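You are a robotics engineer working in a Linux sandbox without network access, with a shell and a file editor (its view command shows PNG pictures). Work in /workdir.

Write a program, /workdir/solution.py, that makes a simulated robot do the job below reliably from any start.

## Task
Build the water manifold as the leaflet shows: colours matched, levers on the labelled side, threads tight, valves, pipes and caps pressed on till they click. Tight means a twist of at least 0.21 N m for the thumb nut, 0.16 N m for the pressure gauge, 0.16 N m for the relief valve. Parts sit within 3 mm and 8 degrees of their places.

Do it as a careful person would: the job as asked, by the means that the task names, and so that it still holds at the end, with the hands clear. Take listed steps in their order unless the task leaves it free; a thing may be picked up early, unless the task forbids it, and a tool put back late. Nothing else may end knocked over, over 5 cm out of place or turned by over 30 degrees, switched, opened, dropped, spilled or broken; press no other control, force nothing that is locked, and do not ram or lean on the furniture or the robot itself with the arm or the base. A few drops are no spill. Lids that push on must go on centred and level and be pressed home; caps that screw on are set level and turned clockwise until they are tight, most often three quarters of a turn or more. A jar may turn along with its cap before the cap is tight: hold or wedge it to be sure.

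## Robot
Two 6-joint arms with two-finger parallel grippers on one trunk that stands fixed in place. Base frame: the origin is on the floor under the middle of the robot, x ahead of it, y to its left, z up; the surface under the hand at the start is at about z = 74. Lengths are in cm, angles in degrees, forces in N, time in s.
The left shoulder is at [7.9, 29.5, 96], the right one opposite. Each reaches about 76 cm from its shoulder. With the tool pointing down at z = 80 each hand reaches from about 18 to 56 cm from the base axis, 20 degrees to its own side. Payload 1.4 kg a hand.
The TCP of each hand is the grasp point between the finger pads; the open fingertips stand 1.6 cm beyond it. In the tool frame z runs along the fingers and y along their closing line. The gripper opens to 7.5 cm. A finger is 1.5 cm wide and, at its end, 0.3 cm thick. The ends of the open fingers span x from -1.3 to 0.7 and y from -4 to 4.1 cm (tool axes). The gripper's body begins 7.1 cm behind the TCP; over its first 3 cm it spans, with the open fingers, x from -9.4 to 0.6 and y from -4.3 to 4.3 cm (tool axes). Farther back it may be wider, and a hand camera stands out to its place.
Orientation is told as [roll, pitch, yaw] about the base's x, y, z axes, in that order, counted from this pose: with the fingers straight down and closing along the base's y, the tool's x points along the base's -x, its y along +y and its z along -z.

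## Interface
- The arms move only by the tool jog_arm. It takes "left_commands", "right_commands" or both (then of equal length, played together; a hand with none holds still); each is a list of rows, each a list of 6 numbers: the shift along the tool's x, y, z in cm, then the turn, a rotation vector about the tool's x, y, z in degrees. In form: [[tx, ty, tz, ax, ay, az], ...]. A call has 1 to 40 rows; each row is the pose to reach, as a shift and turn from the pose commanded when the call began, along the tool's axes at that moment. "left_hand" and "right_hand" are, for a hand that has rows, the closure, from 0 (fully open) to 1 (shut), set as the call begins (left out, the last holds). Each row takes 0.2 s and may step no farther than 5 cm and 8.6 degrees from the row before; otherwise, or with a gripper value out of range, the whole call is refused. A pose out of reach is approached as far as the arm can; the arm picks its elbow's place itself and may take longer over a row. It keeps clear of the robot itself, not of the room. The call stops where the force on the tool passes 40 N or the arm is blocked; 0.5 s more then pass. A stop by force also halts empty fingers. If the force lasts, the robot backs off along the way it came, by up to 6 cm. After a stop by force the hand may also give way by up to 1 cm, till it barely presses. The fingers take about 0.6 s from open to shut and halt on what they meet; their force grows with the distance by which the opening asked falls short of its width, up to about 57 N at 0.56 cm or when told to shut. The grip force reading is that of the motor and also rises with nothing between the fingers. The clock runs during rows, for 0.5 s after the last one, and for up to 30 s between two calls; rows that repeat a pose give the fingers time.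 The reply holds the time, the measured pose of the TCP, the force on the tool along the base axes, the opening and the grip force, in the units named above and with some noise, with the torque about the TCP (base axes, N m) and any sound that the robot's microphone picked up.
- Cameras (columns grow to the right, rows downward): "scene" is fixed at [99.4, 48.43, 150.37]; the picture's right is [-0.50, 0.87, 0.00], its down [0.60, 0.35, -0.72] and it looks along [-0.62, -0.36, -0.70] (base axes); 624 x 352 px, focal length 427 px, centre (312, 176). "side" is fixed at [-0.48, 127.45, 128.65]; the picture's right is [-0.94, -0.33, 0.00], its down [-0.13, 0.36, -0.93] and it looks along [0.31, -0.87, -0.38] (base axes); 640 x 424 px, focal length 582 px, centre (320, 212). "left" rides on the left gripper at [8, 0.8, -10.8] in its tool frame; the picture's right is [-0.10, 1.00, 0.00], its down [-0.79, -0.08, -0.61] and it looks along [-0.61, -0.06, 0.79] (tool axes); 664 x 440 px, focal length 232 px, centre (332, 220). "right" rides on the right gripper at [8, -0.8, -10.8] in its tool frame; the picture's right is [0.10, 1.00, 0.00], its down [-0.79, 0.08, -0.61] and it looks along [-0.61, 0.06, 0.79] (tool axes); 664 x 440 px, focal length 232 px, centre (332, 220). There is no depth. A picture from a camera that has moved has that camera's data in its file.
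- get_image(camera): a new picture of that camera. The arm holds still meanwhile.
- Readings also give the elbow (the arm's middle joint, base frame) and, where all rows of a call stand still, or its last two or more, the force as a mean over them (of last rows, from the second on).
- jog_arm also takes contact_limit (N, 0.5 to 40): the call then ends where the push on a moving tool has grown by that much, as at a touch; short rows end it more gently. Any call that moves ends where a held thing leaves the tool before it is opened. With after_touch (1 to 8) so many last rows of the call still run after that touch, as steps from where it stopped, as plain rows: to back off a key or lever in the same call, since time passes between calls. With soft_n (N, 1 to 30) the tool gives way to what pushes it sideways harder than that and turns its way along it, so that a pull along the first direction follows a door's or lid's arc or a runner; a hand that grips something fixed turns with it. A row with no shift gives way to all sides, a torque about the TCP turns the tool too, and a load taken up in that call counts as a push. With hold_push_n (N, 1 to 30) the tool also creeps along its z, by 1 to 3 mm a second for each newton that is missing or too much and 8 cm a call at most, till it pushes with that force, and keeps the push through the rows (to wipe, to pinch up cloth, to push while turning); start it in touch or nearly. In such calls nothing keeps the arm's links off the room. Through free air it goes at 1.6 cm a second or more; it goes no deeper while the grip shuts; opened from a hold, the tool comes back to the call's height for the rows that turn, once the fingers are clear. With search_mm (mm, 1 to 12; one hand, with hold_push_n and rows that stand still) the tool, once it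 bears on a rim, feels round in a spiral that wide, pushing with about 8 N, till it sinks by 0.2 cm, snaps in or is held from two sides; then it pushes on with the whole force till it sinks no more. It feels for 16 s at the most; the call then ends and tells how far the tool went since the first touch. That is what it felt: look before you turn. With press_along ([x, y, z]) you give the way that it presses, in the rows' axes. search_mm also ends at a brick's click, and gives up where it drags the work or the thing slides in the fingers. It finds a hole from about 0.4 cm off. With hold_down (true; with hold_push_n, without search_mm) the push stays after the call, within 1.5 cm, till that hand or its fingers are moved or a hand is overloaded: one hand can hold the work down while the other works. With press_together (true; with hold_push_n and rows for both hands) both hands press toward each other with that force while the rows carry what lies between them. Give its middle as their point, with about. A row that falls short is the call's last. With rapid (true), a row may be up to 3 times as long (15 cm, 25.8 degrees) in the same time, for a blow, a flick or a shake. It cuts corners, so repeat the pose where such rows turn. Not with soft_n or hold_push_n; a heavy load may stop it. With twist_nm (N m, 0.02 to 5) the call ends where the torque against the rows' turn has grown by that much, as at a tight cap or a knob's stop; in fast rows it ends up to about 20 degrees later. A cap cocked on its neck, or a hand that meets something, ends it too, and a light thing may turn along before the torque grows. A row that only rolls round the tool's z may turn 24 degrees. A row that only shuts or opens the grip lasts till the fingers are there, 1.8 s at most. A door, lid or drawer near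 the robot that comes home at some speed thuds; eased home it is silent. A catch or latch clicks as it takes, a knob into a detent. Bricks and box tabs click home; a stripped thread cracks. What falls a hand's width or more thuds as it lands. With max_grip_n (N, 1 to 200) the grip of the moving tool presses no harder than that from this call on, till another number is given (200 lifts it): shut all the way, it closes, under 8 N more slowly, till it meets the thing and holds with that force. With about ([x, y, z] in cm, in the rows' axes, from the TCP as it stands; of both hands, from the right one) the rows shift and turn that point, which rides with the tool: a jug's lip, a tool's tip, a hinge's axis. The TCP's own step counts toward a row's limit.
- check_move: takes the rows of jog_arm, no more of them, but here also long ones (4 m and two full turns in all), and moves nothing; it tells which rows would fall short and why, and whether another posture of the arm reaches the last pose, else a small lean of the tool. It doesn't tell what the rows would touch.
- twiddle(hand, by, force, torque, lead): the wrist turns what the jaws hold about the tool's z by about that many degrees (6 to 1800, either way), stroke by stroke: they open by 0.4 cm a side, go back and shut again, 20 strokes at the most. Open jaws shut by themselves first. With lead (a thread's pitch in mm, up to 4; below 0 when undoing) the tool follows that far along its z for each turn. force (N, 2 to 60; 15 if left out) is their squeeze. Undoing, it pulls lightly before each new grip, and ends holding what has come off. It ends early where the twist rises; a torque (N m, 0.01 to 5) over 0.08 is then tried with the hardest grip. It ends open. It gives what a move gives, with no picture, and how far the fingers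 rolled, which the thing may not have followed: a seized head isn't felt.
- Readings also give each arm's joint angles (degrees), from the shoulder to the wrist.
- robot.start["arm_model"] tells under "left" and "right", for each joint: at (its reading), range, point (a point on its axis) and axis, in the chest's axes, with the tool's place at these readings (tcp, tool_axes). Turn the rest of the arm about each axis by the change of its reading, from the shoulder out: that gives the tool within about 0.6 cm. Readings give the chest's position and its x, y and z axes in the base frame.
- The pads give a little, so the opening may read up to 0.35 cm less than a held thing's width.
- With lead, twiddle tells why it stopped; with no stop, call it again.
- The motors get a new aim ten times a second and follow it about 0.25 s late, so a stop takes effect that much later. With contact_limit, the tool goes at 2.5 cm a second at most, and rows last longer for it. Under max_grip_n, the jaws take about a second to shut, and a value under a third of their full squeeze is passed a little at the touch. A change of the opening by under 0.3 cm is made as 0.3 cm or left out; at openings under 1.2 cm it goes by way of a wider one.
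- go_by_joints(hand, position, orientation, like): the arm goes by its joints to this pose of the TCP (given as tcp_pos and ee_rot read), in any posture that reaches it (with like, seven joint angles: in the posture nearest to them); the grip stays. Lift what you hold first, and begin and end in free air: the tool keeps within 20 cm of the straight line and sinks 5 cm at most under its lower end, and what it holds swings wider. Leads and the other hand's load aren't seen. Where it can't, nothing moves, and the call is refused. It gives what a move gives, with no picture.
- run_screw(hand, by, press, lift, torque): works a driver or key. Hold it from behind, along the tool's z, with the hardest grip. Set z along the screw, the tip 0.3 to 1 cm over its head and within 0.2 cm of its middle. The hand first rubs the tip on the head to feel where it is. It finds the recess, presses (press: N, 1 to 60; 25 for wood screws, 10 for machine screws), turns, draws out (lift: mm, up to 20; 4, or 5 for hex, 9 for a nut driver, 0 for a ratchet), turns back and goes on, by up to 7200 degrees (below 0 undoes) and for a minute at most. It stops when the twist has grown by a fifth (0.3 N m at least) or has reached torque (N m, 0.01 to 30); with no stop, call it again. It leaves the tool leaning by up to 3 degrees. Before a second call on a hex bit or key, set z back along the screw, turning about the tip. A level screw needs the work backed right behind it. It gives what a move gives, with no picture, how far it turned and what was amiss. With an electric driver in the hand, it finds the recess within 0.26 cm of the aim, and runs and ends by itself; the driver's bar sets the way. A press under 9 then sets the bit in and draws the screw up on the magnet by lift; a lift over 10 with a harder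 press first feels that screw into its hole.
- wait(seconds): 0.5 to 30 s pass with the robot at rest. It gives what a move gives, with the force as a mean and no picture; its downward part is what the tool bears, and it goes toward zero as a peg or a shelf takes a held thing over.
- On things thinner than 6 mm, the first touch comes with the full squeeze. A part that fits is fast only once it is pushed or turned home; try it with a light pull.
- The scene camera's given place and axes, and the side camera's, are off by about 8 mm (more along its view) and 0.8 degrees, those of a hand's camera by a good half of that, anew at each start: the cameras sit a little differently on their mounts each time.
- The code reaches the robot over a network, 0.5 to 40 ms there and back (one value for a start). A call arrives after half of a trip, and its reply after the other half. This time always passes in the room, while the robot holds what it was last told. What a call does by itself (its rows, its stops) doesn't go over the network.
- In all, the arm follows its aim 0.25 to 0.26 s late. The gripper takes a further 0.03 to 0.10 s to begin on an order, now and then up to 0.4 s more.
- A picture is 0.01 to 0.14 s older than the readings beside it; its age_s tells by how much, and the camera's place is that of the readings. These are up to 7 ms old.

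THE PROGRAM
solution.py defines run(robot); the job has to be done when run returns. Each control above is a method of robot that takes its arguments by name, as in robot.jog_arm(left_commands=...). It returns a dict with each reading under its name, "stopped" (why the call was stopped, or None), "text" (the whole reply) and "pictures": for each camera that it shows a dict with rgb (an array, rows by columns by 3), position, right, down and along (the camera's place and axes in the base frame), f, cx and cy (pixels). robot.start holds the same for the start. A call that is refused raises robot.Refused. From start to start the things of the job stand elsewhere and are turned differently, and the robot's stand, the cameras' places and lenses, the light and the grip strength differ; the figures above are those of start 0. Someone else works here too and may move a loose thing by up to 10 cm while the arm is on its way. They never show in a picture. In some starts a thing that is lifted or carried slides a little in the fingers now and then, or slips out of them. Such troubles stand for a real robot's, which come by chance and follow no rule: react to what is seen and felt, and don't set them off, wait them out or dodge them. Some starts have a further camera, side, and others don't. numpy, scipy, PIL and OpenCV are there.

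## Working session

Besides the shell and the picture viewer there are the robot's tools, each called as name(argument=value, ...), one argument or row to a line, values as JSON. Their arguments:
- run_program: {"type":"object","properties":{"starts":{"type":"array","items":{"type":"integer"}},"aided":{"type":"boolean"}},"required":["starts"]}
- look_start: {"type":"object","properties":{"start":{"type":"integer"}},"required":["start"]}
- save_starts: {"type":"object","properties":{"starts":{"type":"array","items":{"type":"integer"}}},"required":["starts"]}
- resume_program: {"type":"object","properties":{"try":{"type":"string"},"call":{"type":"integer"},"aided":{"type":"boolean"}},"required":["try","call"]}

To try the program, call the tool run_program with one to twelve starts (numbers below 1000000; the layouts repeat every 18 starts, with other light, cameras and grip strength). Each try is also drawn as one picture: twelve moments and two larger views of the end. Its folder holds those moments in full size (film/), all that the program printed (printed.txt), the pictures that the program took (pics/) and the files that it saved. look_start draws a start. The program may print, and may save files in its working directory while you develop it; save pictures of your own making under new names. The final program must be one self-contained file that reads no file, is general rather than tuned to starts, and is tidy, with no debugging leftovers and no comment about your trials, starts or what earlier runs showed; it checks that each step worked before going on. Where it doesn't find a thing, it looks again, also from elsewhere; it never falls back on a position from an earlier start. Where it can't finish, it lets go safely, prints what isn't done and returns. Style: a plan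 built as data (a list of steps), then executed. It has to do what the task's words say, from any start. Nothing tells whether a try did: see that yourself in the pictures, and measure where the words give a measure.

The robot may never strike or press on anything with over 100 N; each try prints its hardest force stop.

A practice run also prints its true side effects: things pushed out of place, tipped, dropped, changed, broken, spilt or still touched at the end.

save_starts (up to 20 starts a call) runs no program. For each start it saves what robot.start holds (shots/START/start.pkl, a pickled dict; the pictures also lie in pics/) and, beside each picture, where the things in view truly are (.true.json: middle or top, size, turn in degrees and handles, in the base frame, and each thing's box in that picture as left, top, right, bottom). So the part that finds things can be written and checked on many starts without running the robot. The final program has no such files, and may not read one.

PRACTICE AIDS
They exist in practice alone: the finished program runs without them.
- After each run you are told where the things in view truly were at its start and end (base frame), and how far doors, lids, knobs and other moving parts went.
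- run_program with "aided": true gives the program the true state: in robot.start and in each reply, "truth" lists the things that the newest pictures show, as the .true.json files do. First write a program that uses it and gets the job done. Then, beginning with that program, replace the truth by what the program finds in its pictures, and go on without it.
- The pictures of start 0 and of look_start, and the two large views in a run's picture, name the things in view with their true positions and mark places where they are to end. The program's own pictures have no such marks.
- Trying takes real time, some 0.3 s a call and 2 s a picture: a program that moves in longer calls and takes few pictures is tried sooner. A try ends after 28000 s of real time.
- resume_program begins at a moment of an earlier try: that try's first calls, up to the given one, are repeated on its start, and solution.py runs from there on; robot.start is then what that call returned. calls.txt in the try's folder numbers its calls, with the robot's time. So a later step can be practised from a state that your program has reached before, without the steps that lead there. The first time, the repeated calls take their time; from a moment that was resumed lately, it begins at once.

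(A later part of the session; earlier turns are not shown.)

```bash
cd /workdir; cat src/80_skills.py src/85_joints.py
```

```text
# ---------------------------------------------------------------- picking up and putting down

PINCH = np.array([PAD_MIDDLE, 0, FINGERTIP - 0.7])


class Gone(Trouble):
    """A part is not where it was thought to be."""


def standoff(arm, tool, width, least):
    """The lowest pose above this one, and at least so far above it, that is well clear of everything."""
    obstacles = arm.scene.obstacles(arm.held)
    poses = shifted(tool, Z * (least + np.arange(-2.1, 9, 0.7)[:, None]))
    joints = arm.solve(poses)
    gaps = [arm.gap_at(each, obstacles, width) if arm.chain.margin(each) > 2 * DEG else -9 for each in joints]
    return poses[np.argmax(np.minimum(gaps, CLEAR) - 0.5 * (poses[:, 2, 3] < tool[2, 3] + least - 0.1)
                           * (tool[2, 3] + least + 3 - poses[:, 2, 3]))]


def opening_for(arm, span, tool, part):
    """An opening that leaves about as much room beside a part as beside its neighbours."""
    margins, obstacles = np.array([0.25, 0.4, 0.6, 0.9, 1.3]), arm.scene.obstacles(part)
    widths = np.minimum(span + 2 * margins, OPEN)
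    gaps = [room(arm, tool, width, obstacles, 4.0) for width in widths]
    return widths[np.argmax(np.minimum(gaps, margins) + 0.1 * margins)]


def headroom(part, tool):
    """How far the tool must rise from a grasp for its fingertips to be over the part."""
    return apply(part.frame, part.kind.skin)[:, 2].max() + 0.6 - apply(tool, Z * FINGERTIP)[2]


def take_hold(arm, part, grasp):
    """Looks at a part closely, reaches down to it and shuts the fingers on it."""
    scene, name = arm.scene, part.kind.name
    above = headroom(part, part.frame @ grasp.frame)
    arm.travel(standoff(arm, part.frame @ grasp.frame, OPEN, above + 2.0), OPEN)
    shots = [arm.look()]
    seen = track(shots, scene, part)
    if seen is None:
        shots = [arm.look_at(part.centre, 20)]
        seen = track(shots, scene, part)
        arm.travel(standoff(arm, part.frame @ grasp.frame, OPEN, above + 2.0))
    debug(shots[-1], [part.body], part.centre, 'hover')
    if seen is False:
        raise Gone(f"the {name} is not where it was")
    if not part.mounted and second_thought(shots[-1], scene, part):
        raise Trouble(f"the {name} looks different from near")
    for other in scene.parts:
        if other is not part and not other.mounted and size(other.centre - part.centre) < 12:
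            track(shots, scene, other, 1.0)
    width = opening_for(arm, grasp.span, part.frame @ grasp.frame, part)
    arm.check(arm.line(shifted(part.frame @ grasp.frame, above * Z), width=width))
    arm.settle(shifted(part.frame @ grasp.frame, above * Z), 0.12, 0.3)
    shots.append(arm.look())
    if not (track(shots, scene, part, 0.5) or seen and track(shots[1:], scene, part) is not False):
        raise Gone(f"the {name} is not where it was")
    tool = part.frame @ grasp.frame
    arm.check(arm.shift(tool[:3, 3] - arm.tool[:3, 3], 0.7))
    arm.settle(tool, 0.08, 0.08, 8)
    log('  down', tw(arm.tool, tool), 'open', round(width, 2), force(arm))
    if size(twist_between(arm.tool, tool)[3:]) > 0.4:
        raise Trouble(f"the fingers do not get down to the {name}")
    arm.play([arm.command] * 3, 0.0)
    log('  shut', arm.width, grasp.width, tw(arm.tool, tool))
    if not -0.5 < arm.width - grasp.width < 0.35:
        raise Trouble(f"the fingers did not shut on the {name} as they should")
    slip = twist_between(pose(PINCH), inverse(arm.tool) @ tool @ pose(PINCH)) * [0, 1, 0, 1, 0, 1]
    arm.held, arm.held_width = part, arm.width
    arm.hold = nudged(pose(PINCH), slip) @ pose(-PINCH) @ inverse(grasp.frame)


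def sight_held(arm, shot):
    """Corrects the pose of the held part in the hand, in case it has slid."""
    view, kind = copy.copy(shot), arm.held.kind
    view.camera = arm.lens

    def fit_from(hold, slide):
        spread = np.diag([0.8 * DEG, 10 * slide * DEG, 0.8 * DEG, slide, 0.04, slide]) ** 2
        spread[:3, :3] += np.outer(hold[:3, 2], hold[:3, 2]) * ((6 if kind in VALVES.values() else 1) * DEG) ** 2
        return refine([view], kind.solids, hold, carried(spread, PINCH, hold[:3, 3]), (), (6, 4, 2.5, 1.5))

    shifts = lattice(0.2, 7)[:, [0, 2, 1]]
    holds = swing(about(Y, np.arange(-40, 41, 5) * DEG), PINCH) @ arm.hold
    scores = np.array([likeness(view, kind, hold, view.open, shifts)[0] for hold in holds])
    scores -= 0.1 * dot(shifts, shifts) + 0.1 * abs(np.linspace(-1, 1, len(holds)))[:, None]
    best, shift = np.unravel_index(scores.argmax(), scores.shape)
    slid = turn_lever(view, kind, shifted(holds[best], shifts[shift]), view.open)
    fit, other = fit_from(arm.hold, 0.1), fit_from(slid, 0.25)
    log('  held', fit.hits, round(fit.share, 2), tw(arm.hold, fit.frame), '| other', other.hits, tw(arm.hold, other.frame), arm.width)
    if other.hits > 1.15 * fit.hits + 3:
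        fit = other
    debug(view, [(kind.solids, fit.frame)], apply(fit.frame, kind.middle), 'held') if fit is other or fit.share < .5 else 0
    if fit.share > 0.25:
        arm.hold = fit.frame


def lift(arm):
    """Raises the held part clear of what it stood on, and out from under the robot's beam."""
    under = BEAM_FRONT + 1.5 - apply(inverse(arm.scene.trunk) @ arm.load, arm.held.kind.skin)[:, 0].min()
    arm.check(arm.shift(2.5 * Z + max(under, 0) * X, 0.6))
    arm.check(arm.line(standoff(arm, arm.tool, arm.width, 2.1), 1.0))
    sight_held(arm, arm.look())


class Descent:
    """Lets a held part down to its seat under a light push, told by how far the command leads the soft arm."""

    def __init__(self, arm, seat, rise):
        self.arm, self.seat, self.rise, self.free = arm, seat, rise, arm.lead + 0.5
        self.sag = np.nan_to_num(arm.chain.backward(arm.command) - arm.joints)

    @property
    def height(self):
        return self.arm.load[2, 3] - self.seat[2, 3]

    @property
    def push(self):
        return self.arm.lead - self.free

    def approach(self):
        """Goes down till the part touches or enters its mate."""
        for _ in range(10):
            before = self.height
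            self.step(np.zeros(3), -0.3)
            if self.height > self.rise + 0.1 and self.height < before - 0.1:
                self.free = self.arm.lead
                self.sag = np.nan_to_num(self.arm.chain.backward(self.arm.command) - self.arm.joints)
            if self.push > 0.5 or self.height < self.rise - 0.1:
                break

    def step(self, offset, up, hop=0.0):
        arm = self.arm
        miss = twist_between(arm.load, shifted(self.seat, offset))
        aim = shifted(arm.command, [*np.clip(0.8 * miss[3:5], -0.25, 0.25), up])
        arm.check(arm.play([shifted(aim, hop * Z), aim] if hop else [aim]))
        log('    step', offset[:2], tw(self.seat, arm.load), 'push', round(self.push, 2), force(arm), truth(arm))

    def feel_in(self, entry, push=0.7):
        """Sets the part down at place after place along a spiral till it sinks in. Gives whether it did."""
        angles = np.sqrt(4 * math.pi * np.r_[0, 0, 0, np.arange(50)])
        for angle in angles:
            if self.height < self.rise - entry:
                return True
            offset = 0.085 * angle / (2 * math.pi) * np.array([math.cos(angle), math.sin(angle), 0])
            self.step(offset, max(self.push - push, -0.4), 0.6 * (angle > 0))
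        return False

    def sink(self, push):
        """Lets the part down as far as it goes, without pressing it sideways."""
        for _ in range(14):
            arm, before = self.arm, self.height
            aside = (arm.told - arm.command)[:2, 3]
            arm.check(arm.shift([*0.5 * aside, self.push - min(max(before, 0) + 0.6, push)], 0.5))
            log('    sink', tw(self.seat, arm.load), 'push', round(self.push, 2), force(arm), truth(arm))
            if before - self.height < 0.06 and size(aside) < 0.3:
                break


def let_go(arm):
    """Takes the push off, opens the fingers and lifts them clear."""
    part, width = arm.held, arm.width
    arm.play([arm.told] * 2)
    part.frame, arm.held = arm.load, None
    span = max(width, 0 if part.kind is BAR else 2 * abs(apply(arm.hold, part.kind.skin)[:, 1]).max())
    arm.play([arm.command] * 2, opening_for(arm, span, arm.tool, part))
    arm.check(arm.shift(Z * (headroom(part, arm.tool) + 1.0), 0.8))


def set_down(arm, place):
    """Puts the held part down on the table."""
    part = arm.held
    arm.travel(standoff(arm, place @ inverse(arm.hold), arm.width, 2.1))
    sight_held(arm, arm.look())
    arm.check(arm.line(shifted(place, 0.9 * Z) @ inverse(arm.hold)))
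    arm.settle(shifted(place, 0.9 * Z) @ inverse(arm.hold), 0.2, 0.25, 8)
    descent = Descent(arm, place, 0.0)
    descent.approach()
    descent.sink(0.5)
    let_go(arm)
    part.frame = shifted(place, (part.frame - place)[:3, 3] * [1, 1, 0])


# ---------------------------------------------------------------- the mounting plate and what is on it

def sight_mount(arm, shot, skip=None):
    """Fits the plate, with all that is mounted on it, to a picture."""
    scene = arm.scene
    solids = PLATE + STUDS + [Solid(apply(inverse(scene.plate) @ part.frame, solid.corners), solid.colour)
                              for part in scene.parts if part.mounted and part not in (skip, arm.held)
                              for solid in part.kind.solids]
    spread = carried(9 * arm.calibration.uncertainty(shot.told[0], shot.camera), shot.origin, scene.plate[:3, 3])
    others = [(arm.held.kind.solids, shot.camera @ inverse(arm.lens) @ arm.hold)] if arm.held else []
    others += [skip.body] if skip else []
    return refine([shot], solids, scene.plate, spread + spreads(0.1, 0.1, 0.1, 0.1), others, (8, 5, 3, 2, 1.5), 4.0)


def find_plate(arm):
    """Looks for the plate afresh, as it may have been moved."""
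    scene = arm.scene
    for along in ((0.4, 0, -1), (0.3, -0.5, -1), (0.3, 0.5, -1)):
        shot = arm.look_at(scene.plate[:3, 3], 30, unit(np.array(along)))
        for guess in (scene.plate, search_plate(shot)):
            if guess is not None:
                others = [(part.kind.solids, guess @ inverse(scene.plate) @ part.frame)
                          for part in scene.parts if part.mounted]
                fit = refine([shot], PLATE, guess, spreads(0.3, 3, 0.7, 0.15), others, (8, 5, 3, 2, 1.5), 4.0)
                log('  plate', fit.hits, round(fit.share, 2), tw(scene.plate, fit.frame))
                if fit.hits > 30 and fit.share > 0.55:
                    scene.move_plate(pose([*fit.frame[:2, 3], TABLE], about(Z, heading(fit.frame))))
                    return
    raise Trouble("the mounting plate is not to be seen")


def present(arm, place, rise):
    """Brings the held part right over its mate. The place is told in the plate's axes. Gives the seat's pose."""
    scene = arm.scene
    for fresh in (False, True):
        if fresh:
            find_plate(arm)
        arm.travel(standoff(arm, shifted(scene.plate @ place, Z * rise) @ inverse(arm.hold), arm.width, 2.1))
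        for close in (False, True):
            shot = arm.look()
            sight_held(arm, shot)
            fit = sight_mount(arm, shot)
            seat = fit.frame @ place
            log('  mount', fit.hits, fit.total, tw(scene.plate @ place, seat))
            debug(shot, [(PLATE + STUDS, fit.frame), (arm.held.kind.solids, arm.load)] + [(p.kind.solids, fit.frame @ inverse(arm.scene.plate) @ p.frame) for p in arm.scene.parts if p.mounted], shifted(seat, Z * rise)[:3, 3], 'mount') if close else 0
            if not fresh and (fit.share < 0.4 < fit.total / 100 or size((seat - scene.plate @ place)[:2, 3]) > 0.6):
                break
            tool = shifted(seat, Z * (rise + 0.9)) @ inverse(arm.hold)
            if not close:
                arm.check(arm.line(tool, 1.0))
            arm.settle(tool, 0.06 if close else 0.15, 0.25)
        else:
            return seat


def inspect(arm, part, place):
    """Measures a part that was just let go on its mate. Gives its twist from its place, or None if it is not there."""
    scene, kind = arm.scene, part.kind
    for again in (False, True):
        shot = arm.look_at(part.centre, 16, unit(np.array([0.7, 0, -1]))) if again else arm.look()
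        mount = sight_mount(arm, shot, part)
        shot.camera = scene.plate @ inverse(mount.frame) @ shot.camera
        seat = scene.plate @ place
        spread = spreads(0.3, 0.3, 0.1, 0.3) if kind is BAR else spreads(2, 6 if kind.keyed else 0.01, 0.06, 0.3)
        mask = clear_view(shot, scene, part)
        fits = [refine([shot], kind.solids, turn_lever(shot, kind, shifted(seat, up * Z), mask), spread,
                       scene.bodies(part), (4, 2.5, 1.5)) for up in (0, 0.5, 1.0)]
        fit = max(fits, key=lambda each: each.hits - 3 * (each is not fits[0]))
        log('  inspect', [each.hits for each in fits], fit.total, tw(seat, fit.frame), 'mount', mount.hits, mount.total, truth(arm, kind))
        debug(shot, [(kind.solids, fit.frame)], part.centre, 'inspect')
        if fit.hits > 12 and fit.share > 0.4:
            part.frame = fit.frame
            return twist_between(seat, fit.frame)
    return None


def read_labels(arm, bar):
    """The colours of the labels under the bar's ports."""
    patch = np.c_[tuple(combinations([-1.3], np.linspace(-1, 1, 7), [1.5, 1.7, 1.9]))]
    odds = np.zeros((len(PORTS), len(LABELLED)))
    for aside in (0, 0.4, -0.4):
        shot = arm.look_at(bar.centre, 19, unit(bar.frame[:3, :3] @ [1, aside, -0.9]))
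        shot.camera = arm.scene.plate @ inverse(sight_mount(arm, shot).frame) @ shot.camera
        for k, port in enumerate(PORTS):
            points = apply(bar.frame, patch + Y * port)
            odds[k] += [np.mean(shot.odds_at(colour, shot.project(points)) * shot.shows(points))
                        for colour in LABELLED.values()]
        ports, colours = linear_sum_assignment(-odds)
        log('  labels', odds.round(1).tolist())
        if np.sort(odds[ports, colours])[1] > 0.5:
            return [list(LABELLED)[colour] for colour in colours]
    raise Trouble("the labels on the bar cannot be read")


# ---------------------------------------------------------------- making parts fast

@dataclass
class Loose:
    """A part that slides down over a stud and lies there.

    Its foot meets its mate at the rise above its seat, and it has found its way once it is lower by the entry.
    """
    rise: float
    entry: float
    spins = 0
    felt = False

    def strain(self, arm, tools, point):
        """What it costs the arm to make the part fast from each of these poses."""
        return np.zeros(tools.shape[:-2])

    def fasten(self, arm, descent, fresh):
        """Gives whether the part is fast. One that is fresh on its mate may be left for a better grasp."""
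        descent.sink(1.1)
        return descent.height < 0.4


@dataclass
class Threaded(Loose):
    """A part that is screwed down, stroke by stroke, till it takes a twist in N m. The pace is the turn of a row."""
    pitch: float
    turns: float
    twist: float
    pace: float
    spins = 3
    felt = True

    def strain(self, arm, tools, point):
        return 4.5 * np.clip((leaning(tools) - 22 * DEG) / (20 * DEG), 0, 1)

    def fasten(self, arm, descent, fresh):
        descent.sink(0.8)
        if fresh and leaning(arm.tool) > 45 * DEG:
            return False
        screw, stops = Screw(arm, self, descent.height), 0
        while screw.turned < 2 * math.pi * (self.turns + 3) and stops < 8:
            stopped_at = screw.stroke()
            screw.regrip()
            if stopped_at is not None:
                if screw.tighten():
                    return True
                stops += 1
                screw.last = max(stopped_at - 6 * DEG, screw.first + 35 * DEG)
                screw.regrip()
        return False


class Screw:
    """Turns the held part clockwise about its own upright axis, however the hand leans."""

    def __init__(self, arm, thread, height):
        self.arm, self.thread, self.height = arm, thread, max(height, 0.0)
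        self.axis = arm.load[:3, 3]
        self.home = pose(self.axis, about(Z, heading(arm.load))) @ inverse(arm.hold)
        self.turned, self.angle, self.trim, self.frictions = 0.0, 0.0, 0.0, [0.08]
        _, self.first, self.last, self.opening = max(self.strokes(margin) for margin in (0.85, 0.65, 0.5))
        log('  screw from', round(self.first / DEG), 'to', round(self.last / DEG), 'opening', round(self.opening, 2), 'height', round(self.height, 2))

    def strokes(self, margin):
        """The worth, the ends and the opening of the longest stroke with the fingers so far from the part."""
        arm, angles = self.arm, np.arange(-50, 101, 5) * DEG
        obstacles, opening = arm.scene.obstacles(arm.held), arm.width + 2 * margin
        joints = arm.solve(shifted(self.tool(angles), -self.height * Z))
        free = np.array([arm.chain.margin(each) > 2 * DEG and obstacles.gap(arm.balls_at(each, opening), 0.3) > 0.2
                         for each in joints])
        runs, middle = ndimage.label(free)[0], abs(angles - 20 * DEG).argmin()
        if not free[middle]:
            return -margin, 5 * DEG, 40 * DEG, opening
        first, last = angles[runs == runs[middle]][[0, -1]]
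        return (last - first) * margin ** 0.3, min(first, last - 35 * DEG), last, opening

    def tool(self, angle):
        sunk = min(self.thread.pitch * self.turned / (2 * math.pi), self.height)
        return shifted(swing(about(Z, -angle), self.axis) @ self.home, -sunk * Z)

    def turn_to(self, angle, pace=8 * DEG, width=None, **options):
        """Turns the hand; where the fingers are to move, it waits for them first."""
        arm = self.arm
        angles = np.linspace(self.angle, angle, int(abs(angle - self.angle) / pace) + 2)
        joints = arm.solve(shifted(self.tool(angles), self.trim * Z))
        if not np.isfinite(joints).all():
            raise Trouble(f"the {arm.side} arm cannot turn the {arm.held.kind.name}")
        poses = list(arm.chain.forward(joints)[0])
        reply = arm.play(poses[1:] if width is None else [arm.command, *poses], width, **options)
        self.angle = -twist_between(self.home, arm.tool)[2] if reply["stopped"] else angle
        if arm.emptied:
            raise Trouble(f"the fingers lost the {arm.held.kind.name}")
        return reply

    def stroke(self):
        """Shuts the fingers and turns. Gives the angle at which a twist has stopped that, if one has."""
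        start = self.angle
        reply = self.turn_to(self.last, self.thread.pace, 0.0, twist_nm=self.thread.twist + 0.09)
        self.turned += max(self.angle - start, 0)
        log('    stroke', round(self.turned / DEG), tw(self.tool(self.angle), self.arm.tool), self.arm.moment, self.arm.width, force(self.arm), reply["stopped"] and round(self.angle / DEG), truth(self.arm))
        if reply["stopped"]:
            return self.angle
        self.frictions.append(min(abs(self.arm.moment[2]), 0.2))
        return None

    def regrip(self):
        """Opens the fingers and turns them back to where the strokes begin."""
        self.turn_to(self.first, width=self.opening)
        self.trim = np.clip(self.trim + 0.6 * (self.tool(self.first) - self.arm.tool)[2, 3], -0.6, 0.6)

    def tighten(self):
        """Shuts the fingers and turns on in small steps. Gives whether it is the part itself that bears the twist."""
        twists, friction = [0.0, 0.0], np.median(self.frictions)
        self.turn_to(self.first, width=0.0)
        while self.angle < self.first + 25 * DEG and min(twists[-2:]) < self.thread.twist + 0.15:
            self.turn_to(self.angle + (1.5 if twists[-1] > 0.1 else 2.5) * DEG)
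            twists.append(self.arm.moment[2] - friction)
        self.turned += self.angle - self.first
        log('    tighten', np.array(twists[2:]), 'friction', friction, tw(self.tool(self.angle), self.arm.tool), truth(self.arm))
        return min(twists[-2:]) > self.thread.twist + 0.07


@dataclass
class Snapped(Loose):
    """A part that is pressed on till it clicks."""
    felt = True

    def strain(self, arm, tools, point):
        most = arm.chain.most_push(arm.solve(tools), apply(inverse(arm.calibration.foot), point))
        return 4.5 * np.clip((40 - most) / 20, 0, 1) ** 1.5

    def fasten(self, arm, descent, fresh):
        descent.sink(0.8)
        part, press, push = arm.held, Press(arm, descent), 3.0
        log('  most push', round(press.most))
        if fresh and press.most < 18:
            return part.clicked
        while not part.clicked and push < press.most:
            push = min(push + 2.5, press.most)
            if press.bear(push)["stopped"]:
                return part.clicked
        for push in (min(push + 2, press.most), 0.6 * push, 0.25 * push, 0):
            if press.bear(push)["stopped"]:
                break
        return part.clicked


class Press:
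    """Pushes the held part straight down. The soft joints are each set ahead by what their share of the push needs."""

    def __init__(self, arm, descent):
        self.arm, self.descent, self.trim, self.bend = arm, descent, np.zeros(3), np.zeros(6)
        self.upright = pose(arm.load[:3, 3], about(Z, heading(arm.load)))
        self.point = apply(inverse(arm.calibration.foot), arm.load[:3, 3])
        self.most = min(arm.chain.most_push(arm.joints, self.point), 42.0)

    @property
    def actual(self):
        """The part's pose, allowing for the bend that the motors do not tell."""
        return self.arm.tool_at(self.arm.joints - self.bend) @ self.arm.hold

    def bear(self, push):
        arm, actual = self.arm, self.actual
        self.upright[2, 3] = actual[2, 3]
        self.trim = 0.85 * self.trim + np.clip(0.5 * twist_between(actual, self.upright)[:3], -DEG, DEG)
        torques = push * arm.chain.levers(arm.joints, self.point)
        self.bend = 0.62 * arm.calibration.give * torques
        joints = arm.reach(nudged(self.upright, np.r_[self.trim, 0, 0, 0]) @ inverse(arm.hold))
        joints = joints + self.descent.sag + self.bend + torques / Chain.STIFFNESS
        reply = arm.play(arm.path(arm.chain.forward(joints)[0], 2.0))
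        log('    press', round(push), tw(self.descent.seat, self.actual), 'trim', self.trim / DEG, force(arm), arm.moment, reply["stopped"], heard(reply), truth(arm))
        if arm.emptied:
            raise Trouble(f"the fingers lost the {arm.held.kind.name}")
        return reply
```

```bash
cd /workdir; cat src/90_job.py; cat tmp/p2.py tmp/p3.py; cat lab.py
```

```text
# ---------------------------------------------------------------- the job

@dataclass(eq=False)
class Fitting:
    """One part of the leaflet: what goes on what, how far along it and how high over its foot, and how it holds.

    Where the kind is given by colour, the label at the port decides.
    """
    name: str
    kind: object
    base: str
    along: float
    height: float
    joint: Loose
    port: int = None


ENDS = [("inlet", 1), ("far", -1)]
SLEEVE_ON_STUD, BAR_ON_STUDS = Loose(rise=4.7, entry=0.6), Loose(rise=2.5, entry=0.6)
NUT_THREAD = Threaded(rise=2.08, entry=0.6, pitch=0.125, turns=6, twist=0.21, pace=8 * DEG)
STUB_THREAD = Threaded(rise=1.2, entry=0.3, pitch=0.2, turns=3, twist=0.16, pace=5 * DEG)
VALVE_FIT, PIPE_FIT, CAP_FIT = Snapped(rise=1.5, entry=0.35), Snapped(rise=1.55, entry=0.5), Snapped(rise=1.35, entry=0.35)

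# The leaflet's steps in their order. The fittings within one step may be done in any order.
PLAN = [
    [Fitting(f"spacer at the {end} end", SPACER, "plate", k * STUD_SPAN, PLATE_TOP, SLEEVE_ON_STUD) for end, k in ENDS],
    [Fitting("bar", BAR, "plate", 0, PLATE_TOP + SPACER.height, BAR_ON_STUDS)],
    [Fitting(f"thumb nut at the {end} end", NUT, "plate", k * STUD_SPAN, PLATE_TOP + SPACER.height + TAB, NUT_THREAD)
     for end, k in ENDS],
    [Fitting("pressure gauge", GAUGE, "bar", STUB_SPAN, BAR_TOP, STUB_THREAD)],
    [Fitting("relief valve", RELIEF, "bar", -STUB_SPAN, BAR_TOP, STUB_THREAD)],
    [Fitting(f"valve {k + 1}", VALVES, "bar", along, BAR_TOP, VALVE_FIT, k) for k, along in enumerate(PORTS)],
    [Fitting(f"pipe {k + 1}", PIPES, f"valve {k + 1}", 0, 3.45, PIPE_FIT, k) for k in range(len(PORTS))],
    [Fitting(f"cap {k + 1}", CAP, f"pipe {k + 1}", 0, 5.55, CAP_FIT) for k in range(len(PORTS))],
]
ROUNDS, TRIES = 2, 4
FAULTS = (Trouble, ValueError, IndexError)


class Job:
    """Carries the plan out, and keeps track of what is where."""

    def __init__(self, robot):
        self.scene = Scene()
        self.arms = [Arm(robot, side, self.scene) for side in ("left", "right")]
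        self.random = np.random.default_rng(0)
        self.labels, self.tumbled, self.lost_at = None, False, None
        self.parts, self.done, self.fast, self.shunned = {}, set(), set(), {}

    def use(self, arm):
        """Makes room for one arm."""
        for other in self.arms:
            if other is not arm:
                park(other)
        return arm

    def nearer_arm(self, point):
        return min(self.arms, key=lambda arm: size(apply(arm.calibration.foot, arm.chain.points[0]) - point))

    def prepare(self):
        """Calibrates both arms and finds the parts."""
        for arm in self.arms:
            calibrate(self.use(arm), self.scene)
        place_trunk(self.arms, self.scene)
        for _ in range(2):
            if self.scene.missing():
                self.survey(table_places(self.scene))

    def survey(self, places):
        """Looks over some places of the table: drops the parts that have gone from there and finds the missing ones."""
        scene, shots = self.scene, []
        scene.surveyed = False
        for arm in self.arms:
            own = places[arm.sign * (places[:, 1] - scene.plate[1, 3]) > -3]
            if len(own) > 0.15 * len(places):
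                own = scan(self.use(arm), scene, own, self.random)
                if arm.sign not in scene.trays and (tray := search_tray(own, scene, arm.sign)) is not None:
                    scene.trays[arm.sign] = tray
                shots += own
        if shots and not scene.leaflet_seen and (foot := search_leaflet(shots, scene)) is not None:
            scene.leaflet, scene.leaflet_seen = leaflet_at(foot, 1.2), True
        for part in scene.parts:
            views = [] if part.mounted else best_shots(shots, part.centre, 2)
            if views and size(views[0].origin - part.centre) < 36:
                if all(track([view], scene, part, 1.0) is False for view in views):
                    log('  stale', part.kind.name, part.centre)
                    scene.forget(part)
        if shots and scene.missing():
            scene.parts += find_parts(shots, scene, scene.missing(), places, self.tumbled)
        scene.surveyed = True
        log_survey(self, shots)

    def loose_part(self, kind, goal):
        """The loose part of a kind that is nearest to its goal. Looks for one if none is known."""
        scene, places = self.scene, table_places(self.scene)
        for radius in (13, np.inf, np.inf, None):
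            parts = [part for part in scene.parts if part.kind is kind and not part.mounted]
            if self.lost_at is None and parts:
                return min(parts, key=lambda part: size(part.centre - goal[:3, 3]) + 100 * (part.frame[2, 2] < -0.5))
            if radius is None:
                raise Trouble(f"no {kind.name} is to be seen")
            if self.lost_at is not None:
                places, self.lost_at = places[np.linalg.norm((places - self.lost_at)[:, :2], axis=1) < radius], None
            self.survey(places)
            self.tumbled |= kind in scene.missing()
            places = table_places(scene)

    def kind_for(self, fitting):
        if fitting.port is None:
            return fitting.kind
        if self.labels is None:
            bar = self.parts["bar"]
            self.labels = read_labels(self.use(self.nearer_arm(bar.centre)), bar)
        return fitting.kind[self.labels[fitting.port]]

    def place_for(self, fitting):
        """Where a fitting's part is to sit, upright, in the plate's axes."""
        base = np.eye(4) if fitting.base == "plate" else inverse(self.scene.plate) @ self.parts[fitting.base].frame
        mouth = apply(base, (0, fitting.along, fitting.height + fitting.joint.rise))
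        return pose(mouth - Z * fitting.joint.rise, about(Z, heading(base)))

    def fetch(self, fitting, part, goal):
        """Takes a part in a grasp that serves at its goal, setting it down and taking it anew as often as needed."""
        shunned = self.shunned.setdefault(fitting.name, [])
        for _ in range(6):
            carry = plan_carry(self.arms, self.scene, part, goal, fitting.joint, shunned)
            log_carry(fitting, part, carry)
            shunned.append(carry)
            arm = self.use(carry.arm)
            turned_anew = part.mounted and not part.kind.keyed
            part.frame = pose(part.frame[:3, 3], carry.end[:3, :3]) if turned_anew else carry.start
            try:
                take_hold(arm, part, carry.grasp)
            except Gone:
                if part.mounted:
                    find_plate(arm)
                if not part.mounted or len(shunned) > 2 and fitting.name not in self.fast:
                    self.lose(part, part.centre)
                raise
            if not part.mounted:
                lift(arm)
            if carry.final:
                return carry
            set_down(arm, carry.end)
            shunned.pop()
        raise Trouble(f"the {part.kind.name} does not get nearer to its place")

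    def fit(self, fitting):
        """Fetches a fitting's part, puts it on its mate, makes it fast and checks it."""
        scene, joint = self.scene, fitting.joint
        goal = self.place_for(fitting)
        part = self.parts.get(fitting.name) or self.loose_part(self.kind_for(fitting), scene.plate @ goal)
        carry = self.fetch(fitting, part, scene.plate @ goal)
        arm, place, fresh = carry.arm, inverse(scene.plate) @ carry.end, not part.mounted
        if fresh:
            part.clicked = False
            descent = self.enter(arm, place, joint)
            part.mounted, self.parts[fitting.name] = True, part
        else:
            arm.line(pose(arm.load[:3, 3], carry.end[:3, :3]) @ inverse(arm.hold), twist_nm=0.4)
            descent = Descent(arm, pose([*arm.load[:2, 3], carry.end[2, 3]], carry.end[:3, :3]), joint.rise)
        fast = joint.fasten(arm, descent, fresh)
        let_go(arm)
        self.judge(fitting, part, place, fast, inspect(arm, part, place))

    def judge(self, fitting, part, place, fast, miss):
        """Counts a fitting as done if it felt fast and looks right, or if it has felt fast twice."""
        if miss is None and not (fast and fitting.joint.felt):
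            self.lose(part, part.centre)
            raise Trouble(f"the {part.kind.name} is not on its place")
        looks_right = miss is None or size(miss[3:]) < 0.33 and size(miss[:2]) < 7 * DEG and abs(miss[2]) < 6 * DEG
        if not (fast and (looks_right or fitting.name in self.fast) or looks_right and not fitting.joint.felt):
            self.fast |= {fitting.name} if fast else set()
            raise Trouble(f"the {part.kind.name} is not home yet")
        seat = self.scene.plate @ place
        part.frame = seat if miss is None else nudged(seat, miss * [0, 0, 1, 1, 1, 0])
        self.done.add(fitting.name)

    def enter(self, arm, place, joint):
        """Brings the held part to its mate and feels it in."""
        for _ in range(3):
            descent = Descent(arm, present(arm, place, joint.rise), joint.rise)
            descent.approach()
            if descent.feel_in(joint.entry):
                return descent
            arm.check(arm.shift(3 * Z, 1.0))
        raise Trouble(f"the {arm.held.kind.name} does not find its way in")

    def lose(self, part, near):
        """Notes that a part has to be looked for."""
        self.scene.forget(part)
        self.parts = {name: other for name, other in self.parts.items() if other is not part}
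        self.fast &= set(self.parts)
        self.lost_at = near

    def recover(self):
        """Brings the hands back to being empty and clear, whatever has gone wrong."""
        for arm in self.arms:
            if arm.held and arm.held.mounted:
                let_go(arm)
            elif arm.emptied:
                self.lose(arm.held, arm.tool[:3, 3])
                arm.held, self.tumbled = None, True
            elif arm.held:
                arm.shift(3 * Z, 1.0)
                set_down(arm, plan_stop(self.arms, self.scene, arm))
            if arm.gap_at(arm.joints, self.scene.obstacles(), OPEN) < CLEAR or arm.width < 1:
                arm.play([arm.told] * 2, min(arm.width + 1, OPEN))
                arm.shift(5 * Z, 1.0)

    def do(self, step):
        """Does the fittings of one step; one that keeps failing is tried again after the others."""
        for _, fitting, _ in itertools.product(range(ROUNDS), step, range(TRIES)):
            if fitting.name not in self.done:
                try:
                    log_step(self, fitting)
                    self.fit(fitting)
                except FAULTS as trouble:
                    print(f"{fitting.name}: {trouble}")
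                    log_trouble(fitting, trouble)
                    self.tidy_up()
        if any(fitting.name not in self.done for fitting in step):
            raise Trouble("a step failed again and again")

    def tidy_up(self):
        for _ in range(3):
            try:
                return self.recover()
            except FAULTS as trouble:
                print(f"while clearing the hands: {trouble}")
                log_trouble(None, trouble)

    def finish(self):
        self.tidy_up()
        for arm in self.arms:
            try:
                park(arm)
            except FAULTS as trouble:
                print(trouble)


def run(robot):
    job = Job(robot)
    try:
        job.prepare()
        for step in PLAN:
            job.do(step)
    except FAULTS as trouble:
        print(f"Giving up: {trouble}")
    job.finish()
    left = [fitting.name for step in PLAN for fitting in step if fitting.name not in job.done]
    print(f"Not done: {', '.join(left)}" if left else "The manifold is built.")
from lab import *
import glob,lab
def sim(run,verbose=False):
    cks=sorted(int(f.split('_')[-1][:-4]) for f in glob.glob(run+'/ck_*.pkl'))
    lab.ROBOT[0]=None; lab._LOG[0]=sys.stdout; job=load(f'{run}/ck_{cks[0]}.pkl')[1]; sc=job.scene; job.labels=list(LABELLED); G=inverse(sc.trunk)
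    print(run[-11:],apply(G,sc.plate[:3,3])[:2],[k.name for k in sc.missing()]); T=time.process_time(); hops=0
    for step in PLAN:
        for f in step*2:
            if f.name in job.done: continue
            k=job.kind_for(f); place=job.place_for(f); goal=sc.plate@place
            ps=[p for p in sc.parts if p.kind is k and not p.mounted]
            if not ps: p=Part(k,goal); sc.parts.append(p); out=None
            else:
                p=min(ps,key=lambda p:size(p.centre-goal[:3,3])); out=[]; t=time.process_time(); up=('up' if p.frame[2,2]>.9 else 'ly')+str(apply(G,p.centre)[:2].round())
                try:
                    for hop in range(5):
                        c=plan_carry(job.arms,sc,p,goal,f.joint,[]); out.append(carry_text(c)); p.frame=c.end; hops+=1
                        if c.final: break
                    else: out.append('LOOP')
                except Trouble as e: out.append('FAIL')
                if verbose or len(out)>1 or 'FAIL' in out or abs(lean(c.end@c.grasp.frame))>35: print('  ',f.name,up,' | '.join(out),round(time.process_time()-t))
                if 'FAIL' in out and not job.shunned.get(f.name): job.shunned[f.name]=1; continue
            p.frame,p.mounted=goal,True; job.parts[f.name]=p; job.done.add(f.name)
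    print('   hops',hops,'cpu',round(time.process_time()-T),'rss',rss())
if __name__=='__main__':
    for a in sys.argv[1:]:
        for r in sorted(glob.glob('/workdir/runs/'+a)): sim(r)
from lab import *
import lab,glob,show,dev,collections
def why(run,n,kind):
    job=load(f'{run}/ck_{n}.pkl')[1]; sc=job.scene; p=[p for p in sc.parts if p.kind is kind][0]
    print(run[-7:],kind.name,'rel',apply(inverse(sc.plate),p.centre),'axis',(inverse(sc.plate)@p.frame)[:3,2])
    things={'trunk':[(TRUNK,sc.trunk)],'leaflet':sc.leaflet,**{f'tray{k}':[(TRAY,f)] for k,f in sc.trays.items()},**{f'pegs{k}':[(PEGS[k],f)] for k,f in sc.trays.items()},**{q.kind.name:[q.body] for q in sc.parts if q is not p}}
    things={k:Obstacles(v) for k,v in things.items()}; C=collections.Counter()
    for arm in job.arms:
        for g in grasps_of(kind):
            tools=stances(kind,p.frame)@g.frame; c=reach_costs(arm,tools,[0,5])
            for t in tools[np.isfinite(c)]:
                r={k:round(room(arm,t,min(g.span+.8,OPEN),o,5.),2) for k,o in things.items()}
                C[(arm.side,g.width,tuple(k for k,v in r.items() if v<.08) if max(r.values())>0 else 'all')]+=1
    print('  ',dict(C)); return job,p
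ims=[]
for run,n,k in [('025_start38',180,VALVES['white']),('025_start40',120,VALVES['blue']),('025_start40',120,VALVES['white']),('025_start41',120,VALVES['white']),('025_start41',120,PIPES['green'])]:
    job,p=why('runs/'+run,n,k); sc=job.scene; S=[]
    for m,c,pic,l in dev.shots('runs/'+run):
        if m>62: arm=[a for a in job.arms if a.side==c][0]; S.append((size(np.array(pic['position'])-p.centre-12*Z),m,arm))
    d,m,arm=min(S,key=lambda s:s[0]); sh,t=replay_shot('runs/'+run,m,arm)
    ims.append(show.zoom(sh,sc.bodies()+[(TRAY+PEGS[k],f) for k,f in sc.trays.items()],p.centre,8,380))
dev.grid(ims,3)
"""dev harness: logging, checkpoints, fake robot for offline planning"""
import sys,os,pickle,time,traceback
sys.path.insert(0,'/workdir')
import sol,rec
from sol import *
np.set_printoptions(precision=2,suppress=True,linewidth=190)
BYNAME={k.name:k for k in STOCK}
_LOG=[None]; ROBOT=[None]
def log(*a):
    if _LOG[0] is None: _LOG[0]=open('dbg.txt','a')
    print(f'[{ROBOT[0].n if ROBOT[0] else 0}]',*a,file=_LOG[0],flush=True)
class P(pickle.Pickler):
    def persistent_id(s,o):
        if isinstance(o,Kind): return ('kind',o.name)
        if isinstance(o,(rec.Rec,Replay)): return ('robot',)
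class U(pickle.Unpickler):
    def persistent_load(s,p): return BYNAME[p[1]] if p[0]=='kind' else ROBOT[0]
def save(obj,name): P(open(name,'wb')).dump(obj)
def load(name): return U(open(name,'rb')).load()
def checkpoint(state,tag=''):
    save((ROBOT[0].n,state),f'ck_{ROBOT[0].n}.pkl'); log('checkpoint',tag)
def begin(robot):
    """wraps the robot; gives the saved state when resumed"""
    ROBOT[0]=rec.Rec(robot)
    if robot.start['time']>0:
        n,state=load(open('/workdir/resume.txt').read().strip()); ROBOT[0].n=n
        return ROBOT[0],state
    return ROBOT[0],None
class Fake:
    """a robot that stands still, for offline planning"""
    def __init__(s,start=0): s.start=pickle.load(open(f'/workdir/shots/{start}/start.pkl','rb'))
    def wait(s,**k): return s.start
    def get_image(s,camera): return s.start
def tw(a,b):
    d=twist_between(a,b); return np.r_[d[:3]/DEG,d[3:]]
def debug(shot,bodies,p,tag='',half=4.5):
    import show,cv2
    if ROBOT[0] is None: return
    im=np.hstack([show.zoom(shot,[],p,half,300),show.zoom(shot,bodies,p,half,300)])
    cv2.putText(im,tag,(50,14),0,.5,(0,255,255),1); cv2.imwrite(f'z_{ROBOT[0].n:04d}.png',im[:,:,::-1])
LAST={}; FORCE={}; PLATE0=[None]
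def heard(r): return ' '.join(l for l in r['text'].split('\n') if l.startswith('heard'))
def log_force(arm,F,r):
    FORCE[arm.side]=F; LAST[0]=r
    if ROBOT[0] and (r.get('stopped') and 'twist' not in r['stopped'] or heard(r) and 'snap' not in heard(r)): log('   !!',arm.side,r.get('stopped'),heard(r),F)
def force(arm): return 'F'+str(FORCE[arm.side].round(0))
def truth(arm,kind=None):
    """true places of things of the held kind that are near the tool, from the plate's middle"""
    kind=kind or (arm.held and arm.held.kind); T=LAST[0].get('truth') or []
    for t in T:
        if 'plate' in t['name']: PLATE0[0]=np.array([*t['centre'][:2],74])
    if not kind or PLATE0[0] is None: return ''
    c=[t for t in T if t['name']==kind.name and size(np.array(t['centre'])-arm.told[:3,3])<12]
    if not c: return ''
    t=min(c,key=lambda t:size(np.array(t['centre'])-arm.told[:3,3]))
    return 'T(%.1f %.1f %.1f t%d y%d)'%(*(np.array(t['centre'])-PLATE0[0])[:2],t['foot_top_z'][0]-74,t['tilt'],t['yaw'])
def log_plan(costs,hops,n):
    if hops>1: log('  plan failed: start',np.isfinite(costs[0]).sum((1,2)),'goal',np.isfinite(costs[1]).sum((1,2)),'stops',len(costs)-2,'checked',n)
def lean(T): return round(np.degrees(np.arccos(-T[2,2].clip(-1,1)))*np.sign(T[2,0]))
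def carry_text(c): return f"{c.arm.side[0]} w{c.grasp.width} {lean(c.start@c.grasp.frame)}>{lean(c.end@c.grasp.frame)}"+('' if c.final else f" stop{c.end[:2,3].round()}{'u' if c.end[2,2]>.9 else ''}")
def log_carry(fitting,part,c): log(' carry',part.kind.name,part.centre,round(part.frame[2,2],2),carry_text(c))
T0=time.time()
def rss():
    import resource; return resource.getrusage(resource.RUSAGE_SELF).ru_maxrss//1024
def log_step(job,fitting):
    if ROBOT[0]: checkpoint(job,f'== {fitting.name} real {time.time()-T0:.0f} cpu {time.process_time():.0f} sim {LAST[0]["time"] if LAST else 0} rss {rss()}')
def log_trouble(fitting,t): log('TROUBLE',fitting and fitting.name,t,'' if isinstance(t,Trouble) else traceback.format_exc())
def log_survey(job,shots):
    log('survey',len(shots),'missing',[k.name for k in job.scene.missing()],'trays',{k:tw(job.scene.plate,v)[2:5] for k,v in job.scene.trays.items()})
for _n in 'log tw debug heard log_force force truth log_plan log_carry log_step log_trouble log_survey'.split(): setattr(sol,_n,globals()[_n])
def replay_shot(run,n,arm):
    """the Shot that arm.look() gave at call n of a recorded run"""
    import dev
    for m,cam,p,last in dev.shots(run):
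        if m==n:
            p=dict(p); p['rgb']=dev.rgb(p)
            class R:
                def wait(s,**k): return last
                def get_image(s,camera): return {'pictures':{camera:p}}
            arm.robot=R(); arm.joints=None; sh=arm.look(); return sh,p.get('truth')
def main(robot,steps=None,only=None):
    """like sol.run, but resumable"""
    robot,job=begin(robot)
    try:
        try:
            if job is None: job=Job(robot); job.prepare(); checkpoint(job,f'prepared real {time.time()-T0:.0f} cpu {time.process_time():.0f}')
            for step in PLAN[:steps]: job.do([f for f in step if only is None or f.name in only])
        except Trouble as t: log('GIVING UP',t)
        job.finish(); checkpoint(job,f'end real {time.time()-T0:.0f} cpu {time.process_time():.0f} done {len(job.done)}')
    except Exception: log('CRASH',traceback.format_exc())
class Replay:
    """feeds a recorded run's replies back, from call n on"""
    class Refused(Exception): pass
    def __init__(s,run,n=0):
        import dev
        s.L={x[0]:x for x in rec.load(run)}; s.n=n; s.pics={(m,c):p for m,c,p,l in dev.shots(run)}
        s.start=s.L[0][3]
    def __getattr__(s,name):
        if name.startswith('__'): raise AttributeError(name)
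        def call(**kw):
            import dev
            s.n+=1; n,nm,k,r=s.L[s.n]; assert nm==name,(n,nm,name)
            if name=='get_image': r=dict(r); c=kw['camera']; p=dict(s.pics[n,c]); p['rgb']=dev.rgb(p); r['pictures']={c:p}
            return r
        return call
def offline(run,ck=None):
    """a Job (or None) wired to a replay of a run; logs go to stdout"""
    run=run if '/' in run else __import__('glob').glob('/workdir/runs/'+run)[0]
    ROBOT[0]=Replay(run,ck or 0); _LOG[0]=sys.stdout; os.makedirs('/workdir/tmp/off',exist_ok=True); run=os.path.abspath(run)
    job=load(f'{run}/ck_{ck}.pkl')[1] if ck else None
    os.chdir('/workdir/tmp/off'); os.system('rm -f z_*.png'); return job
```

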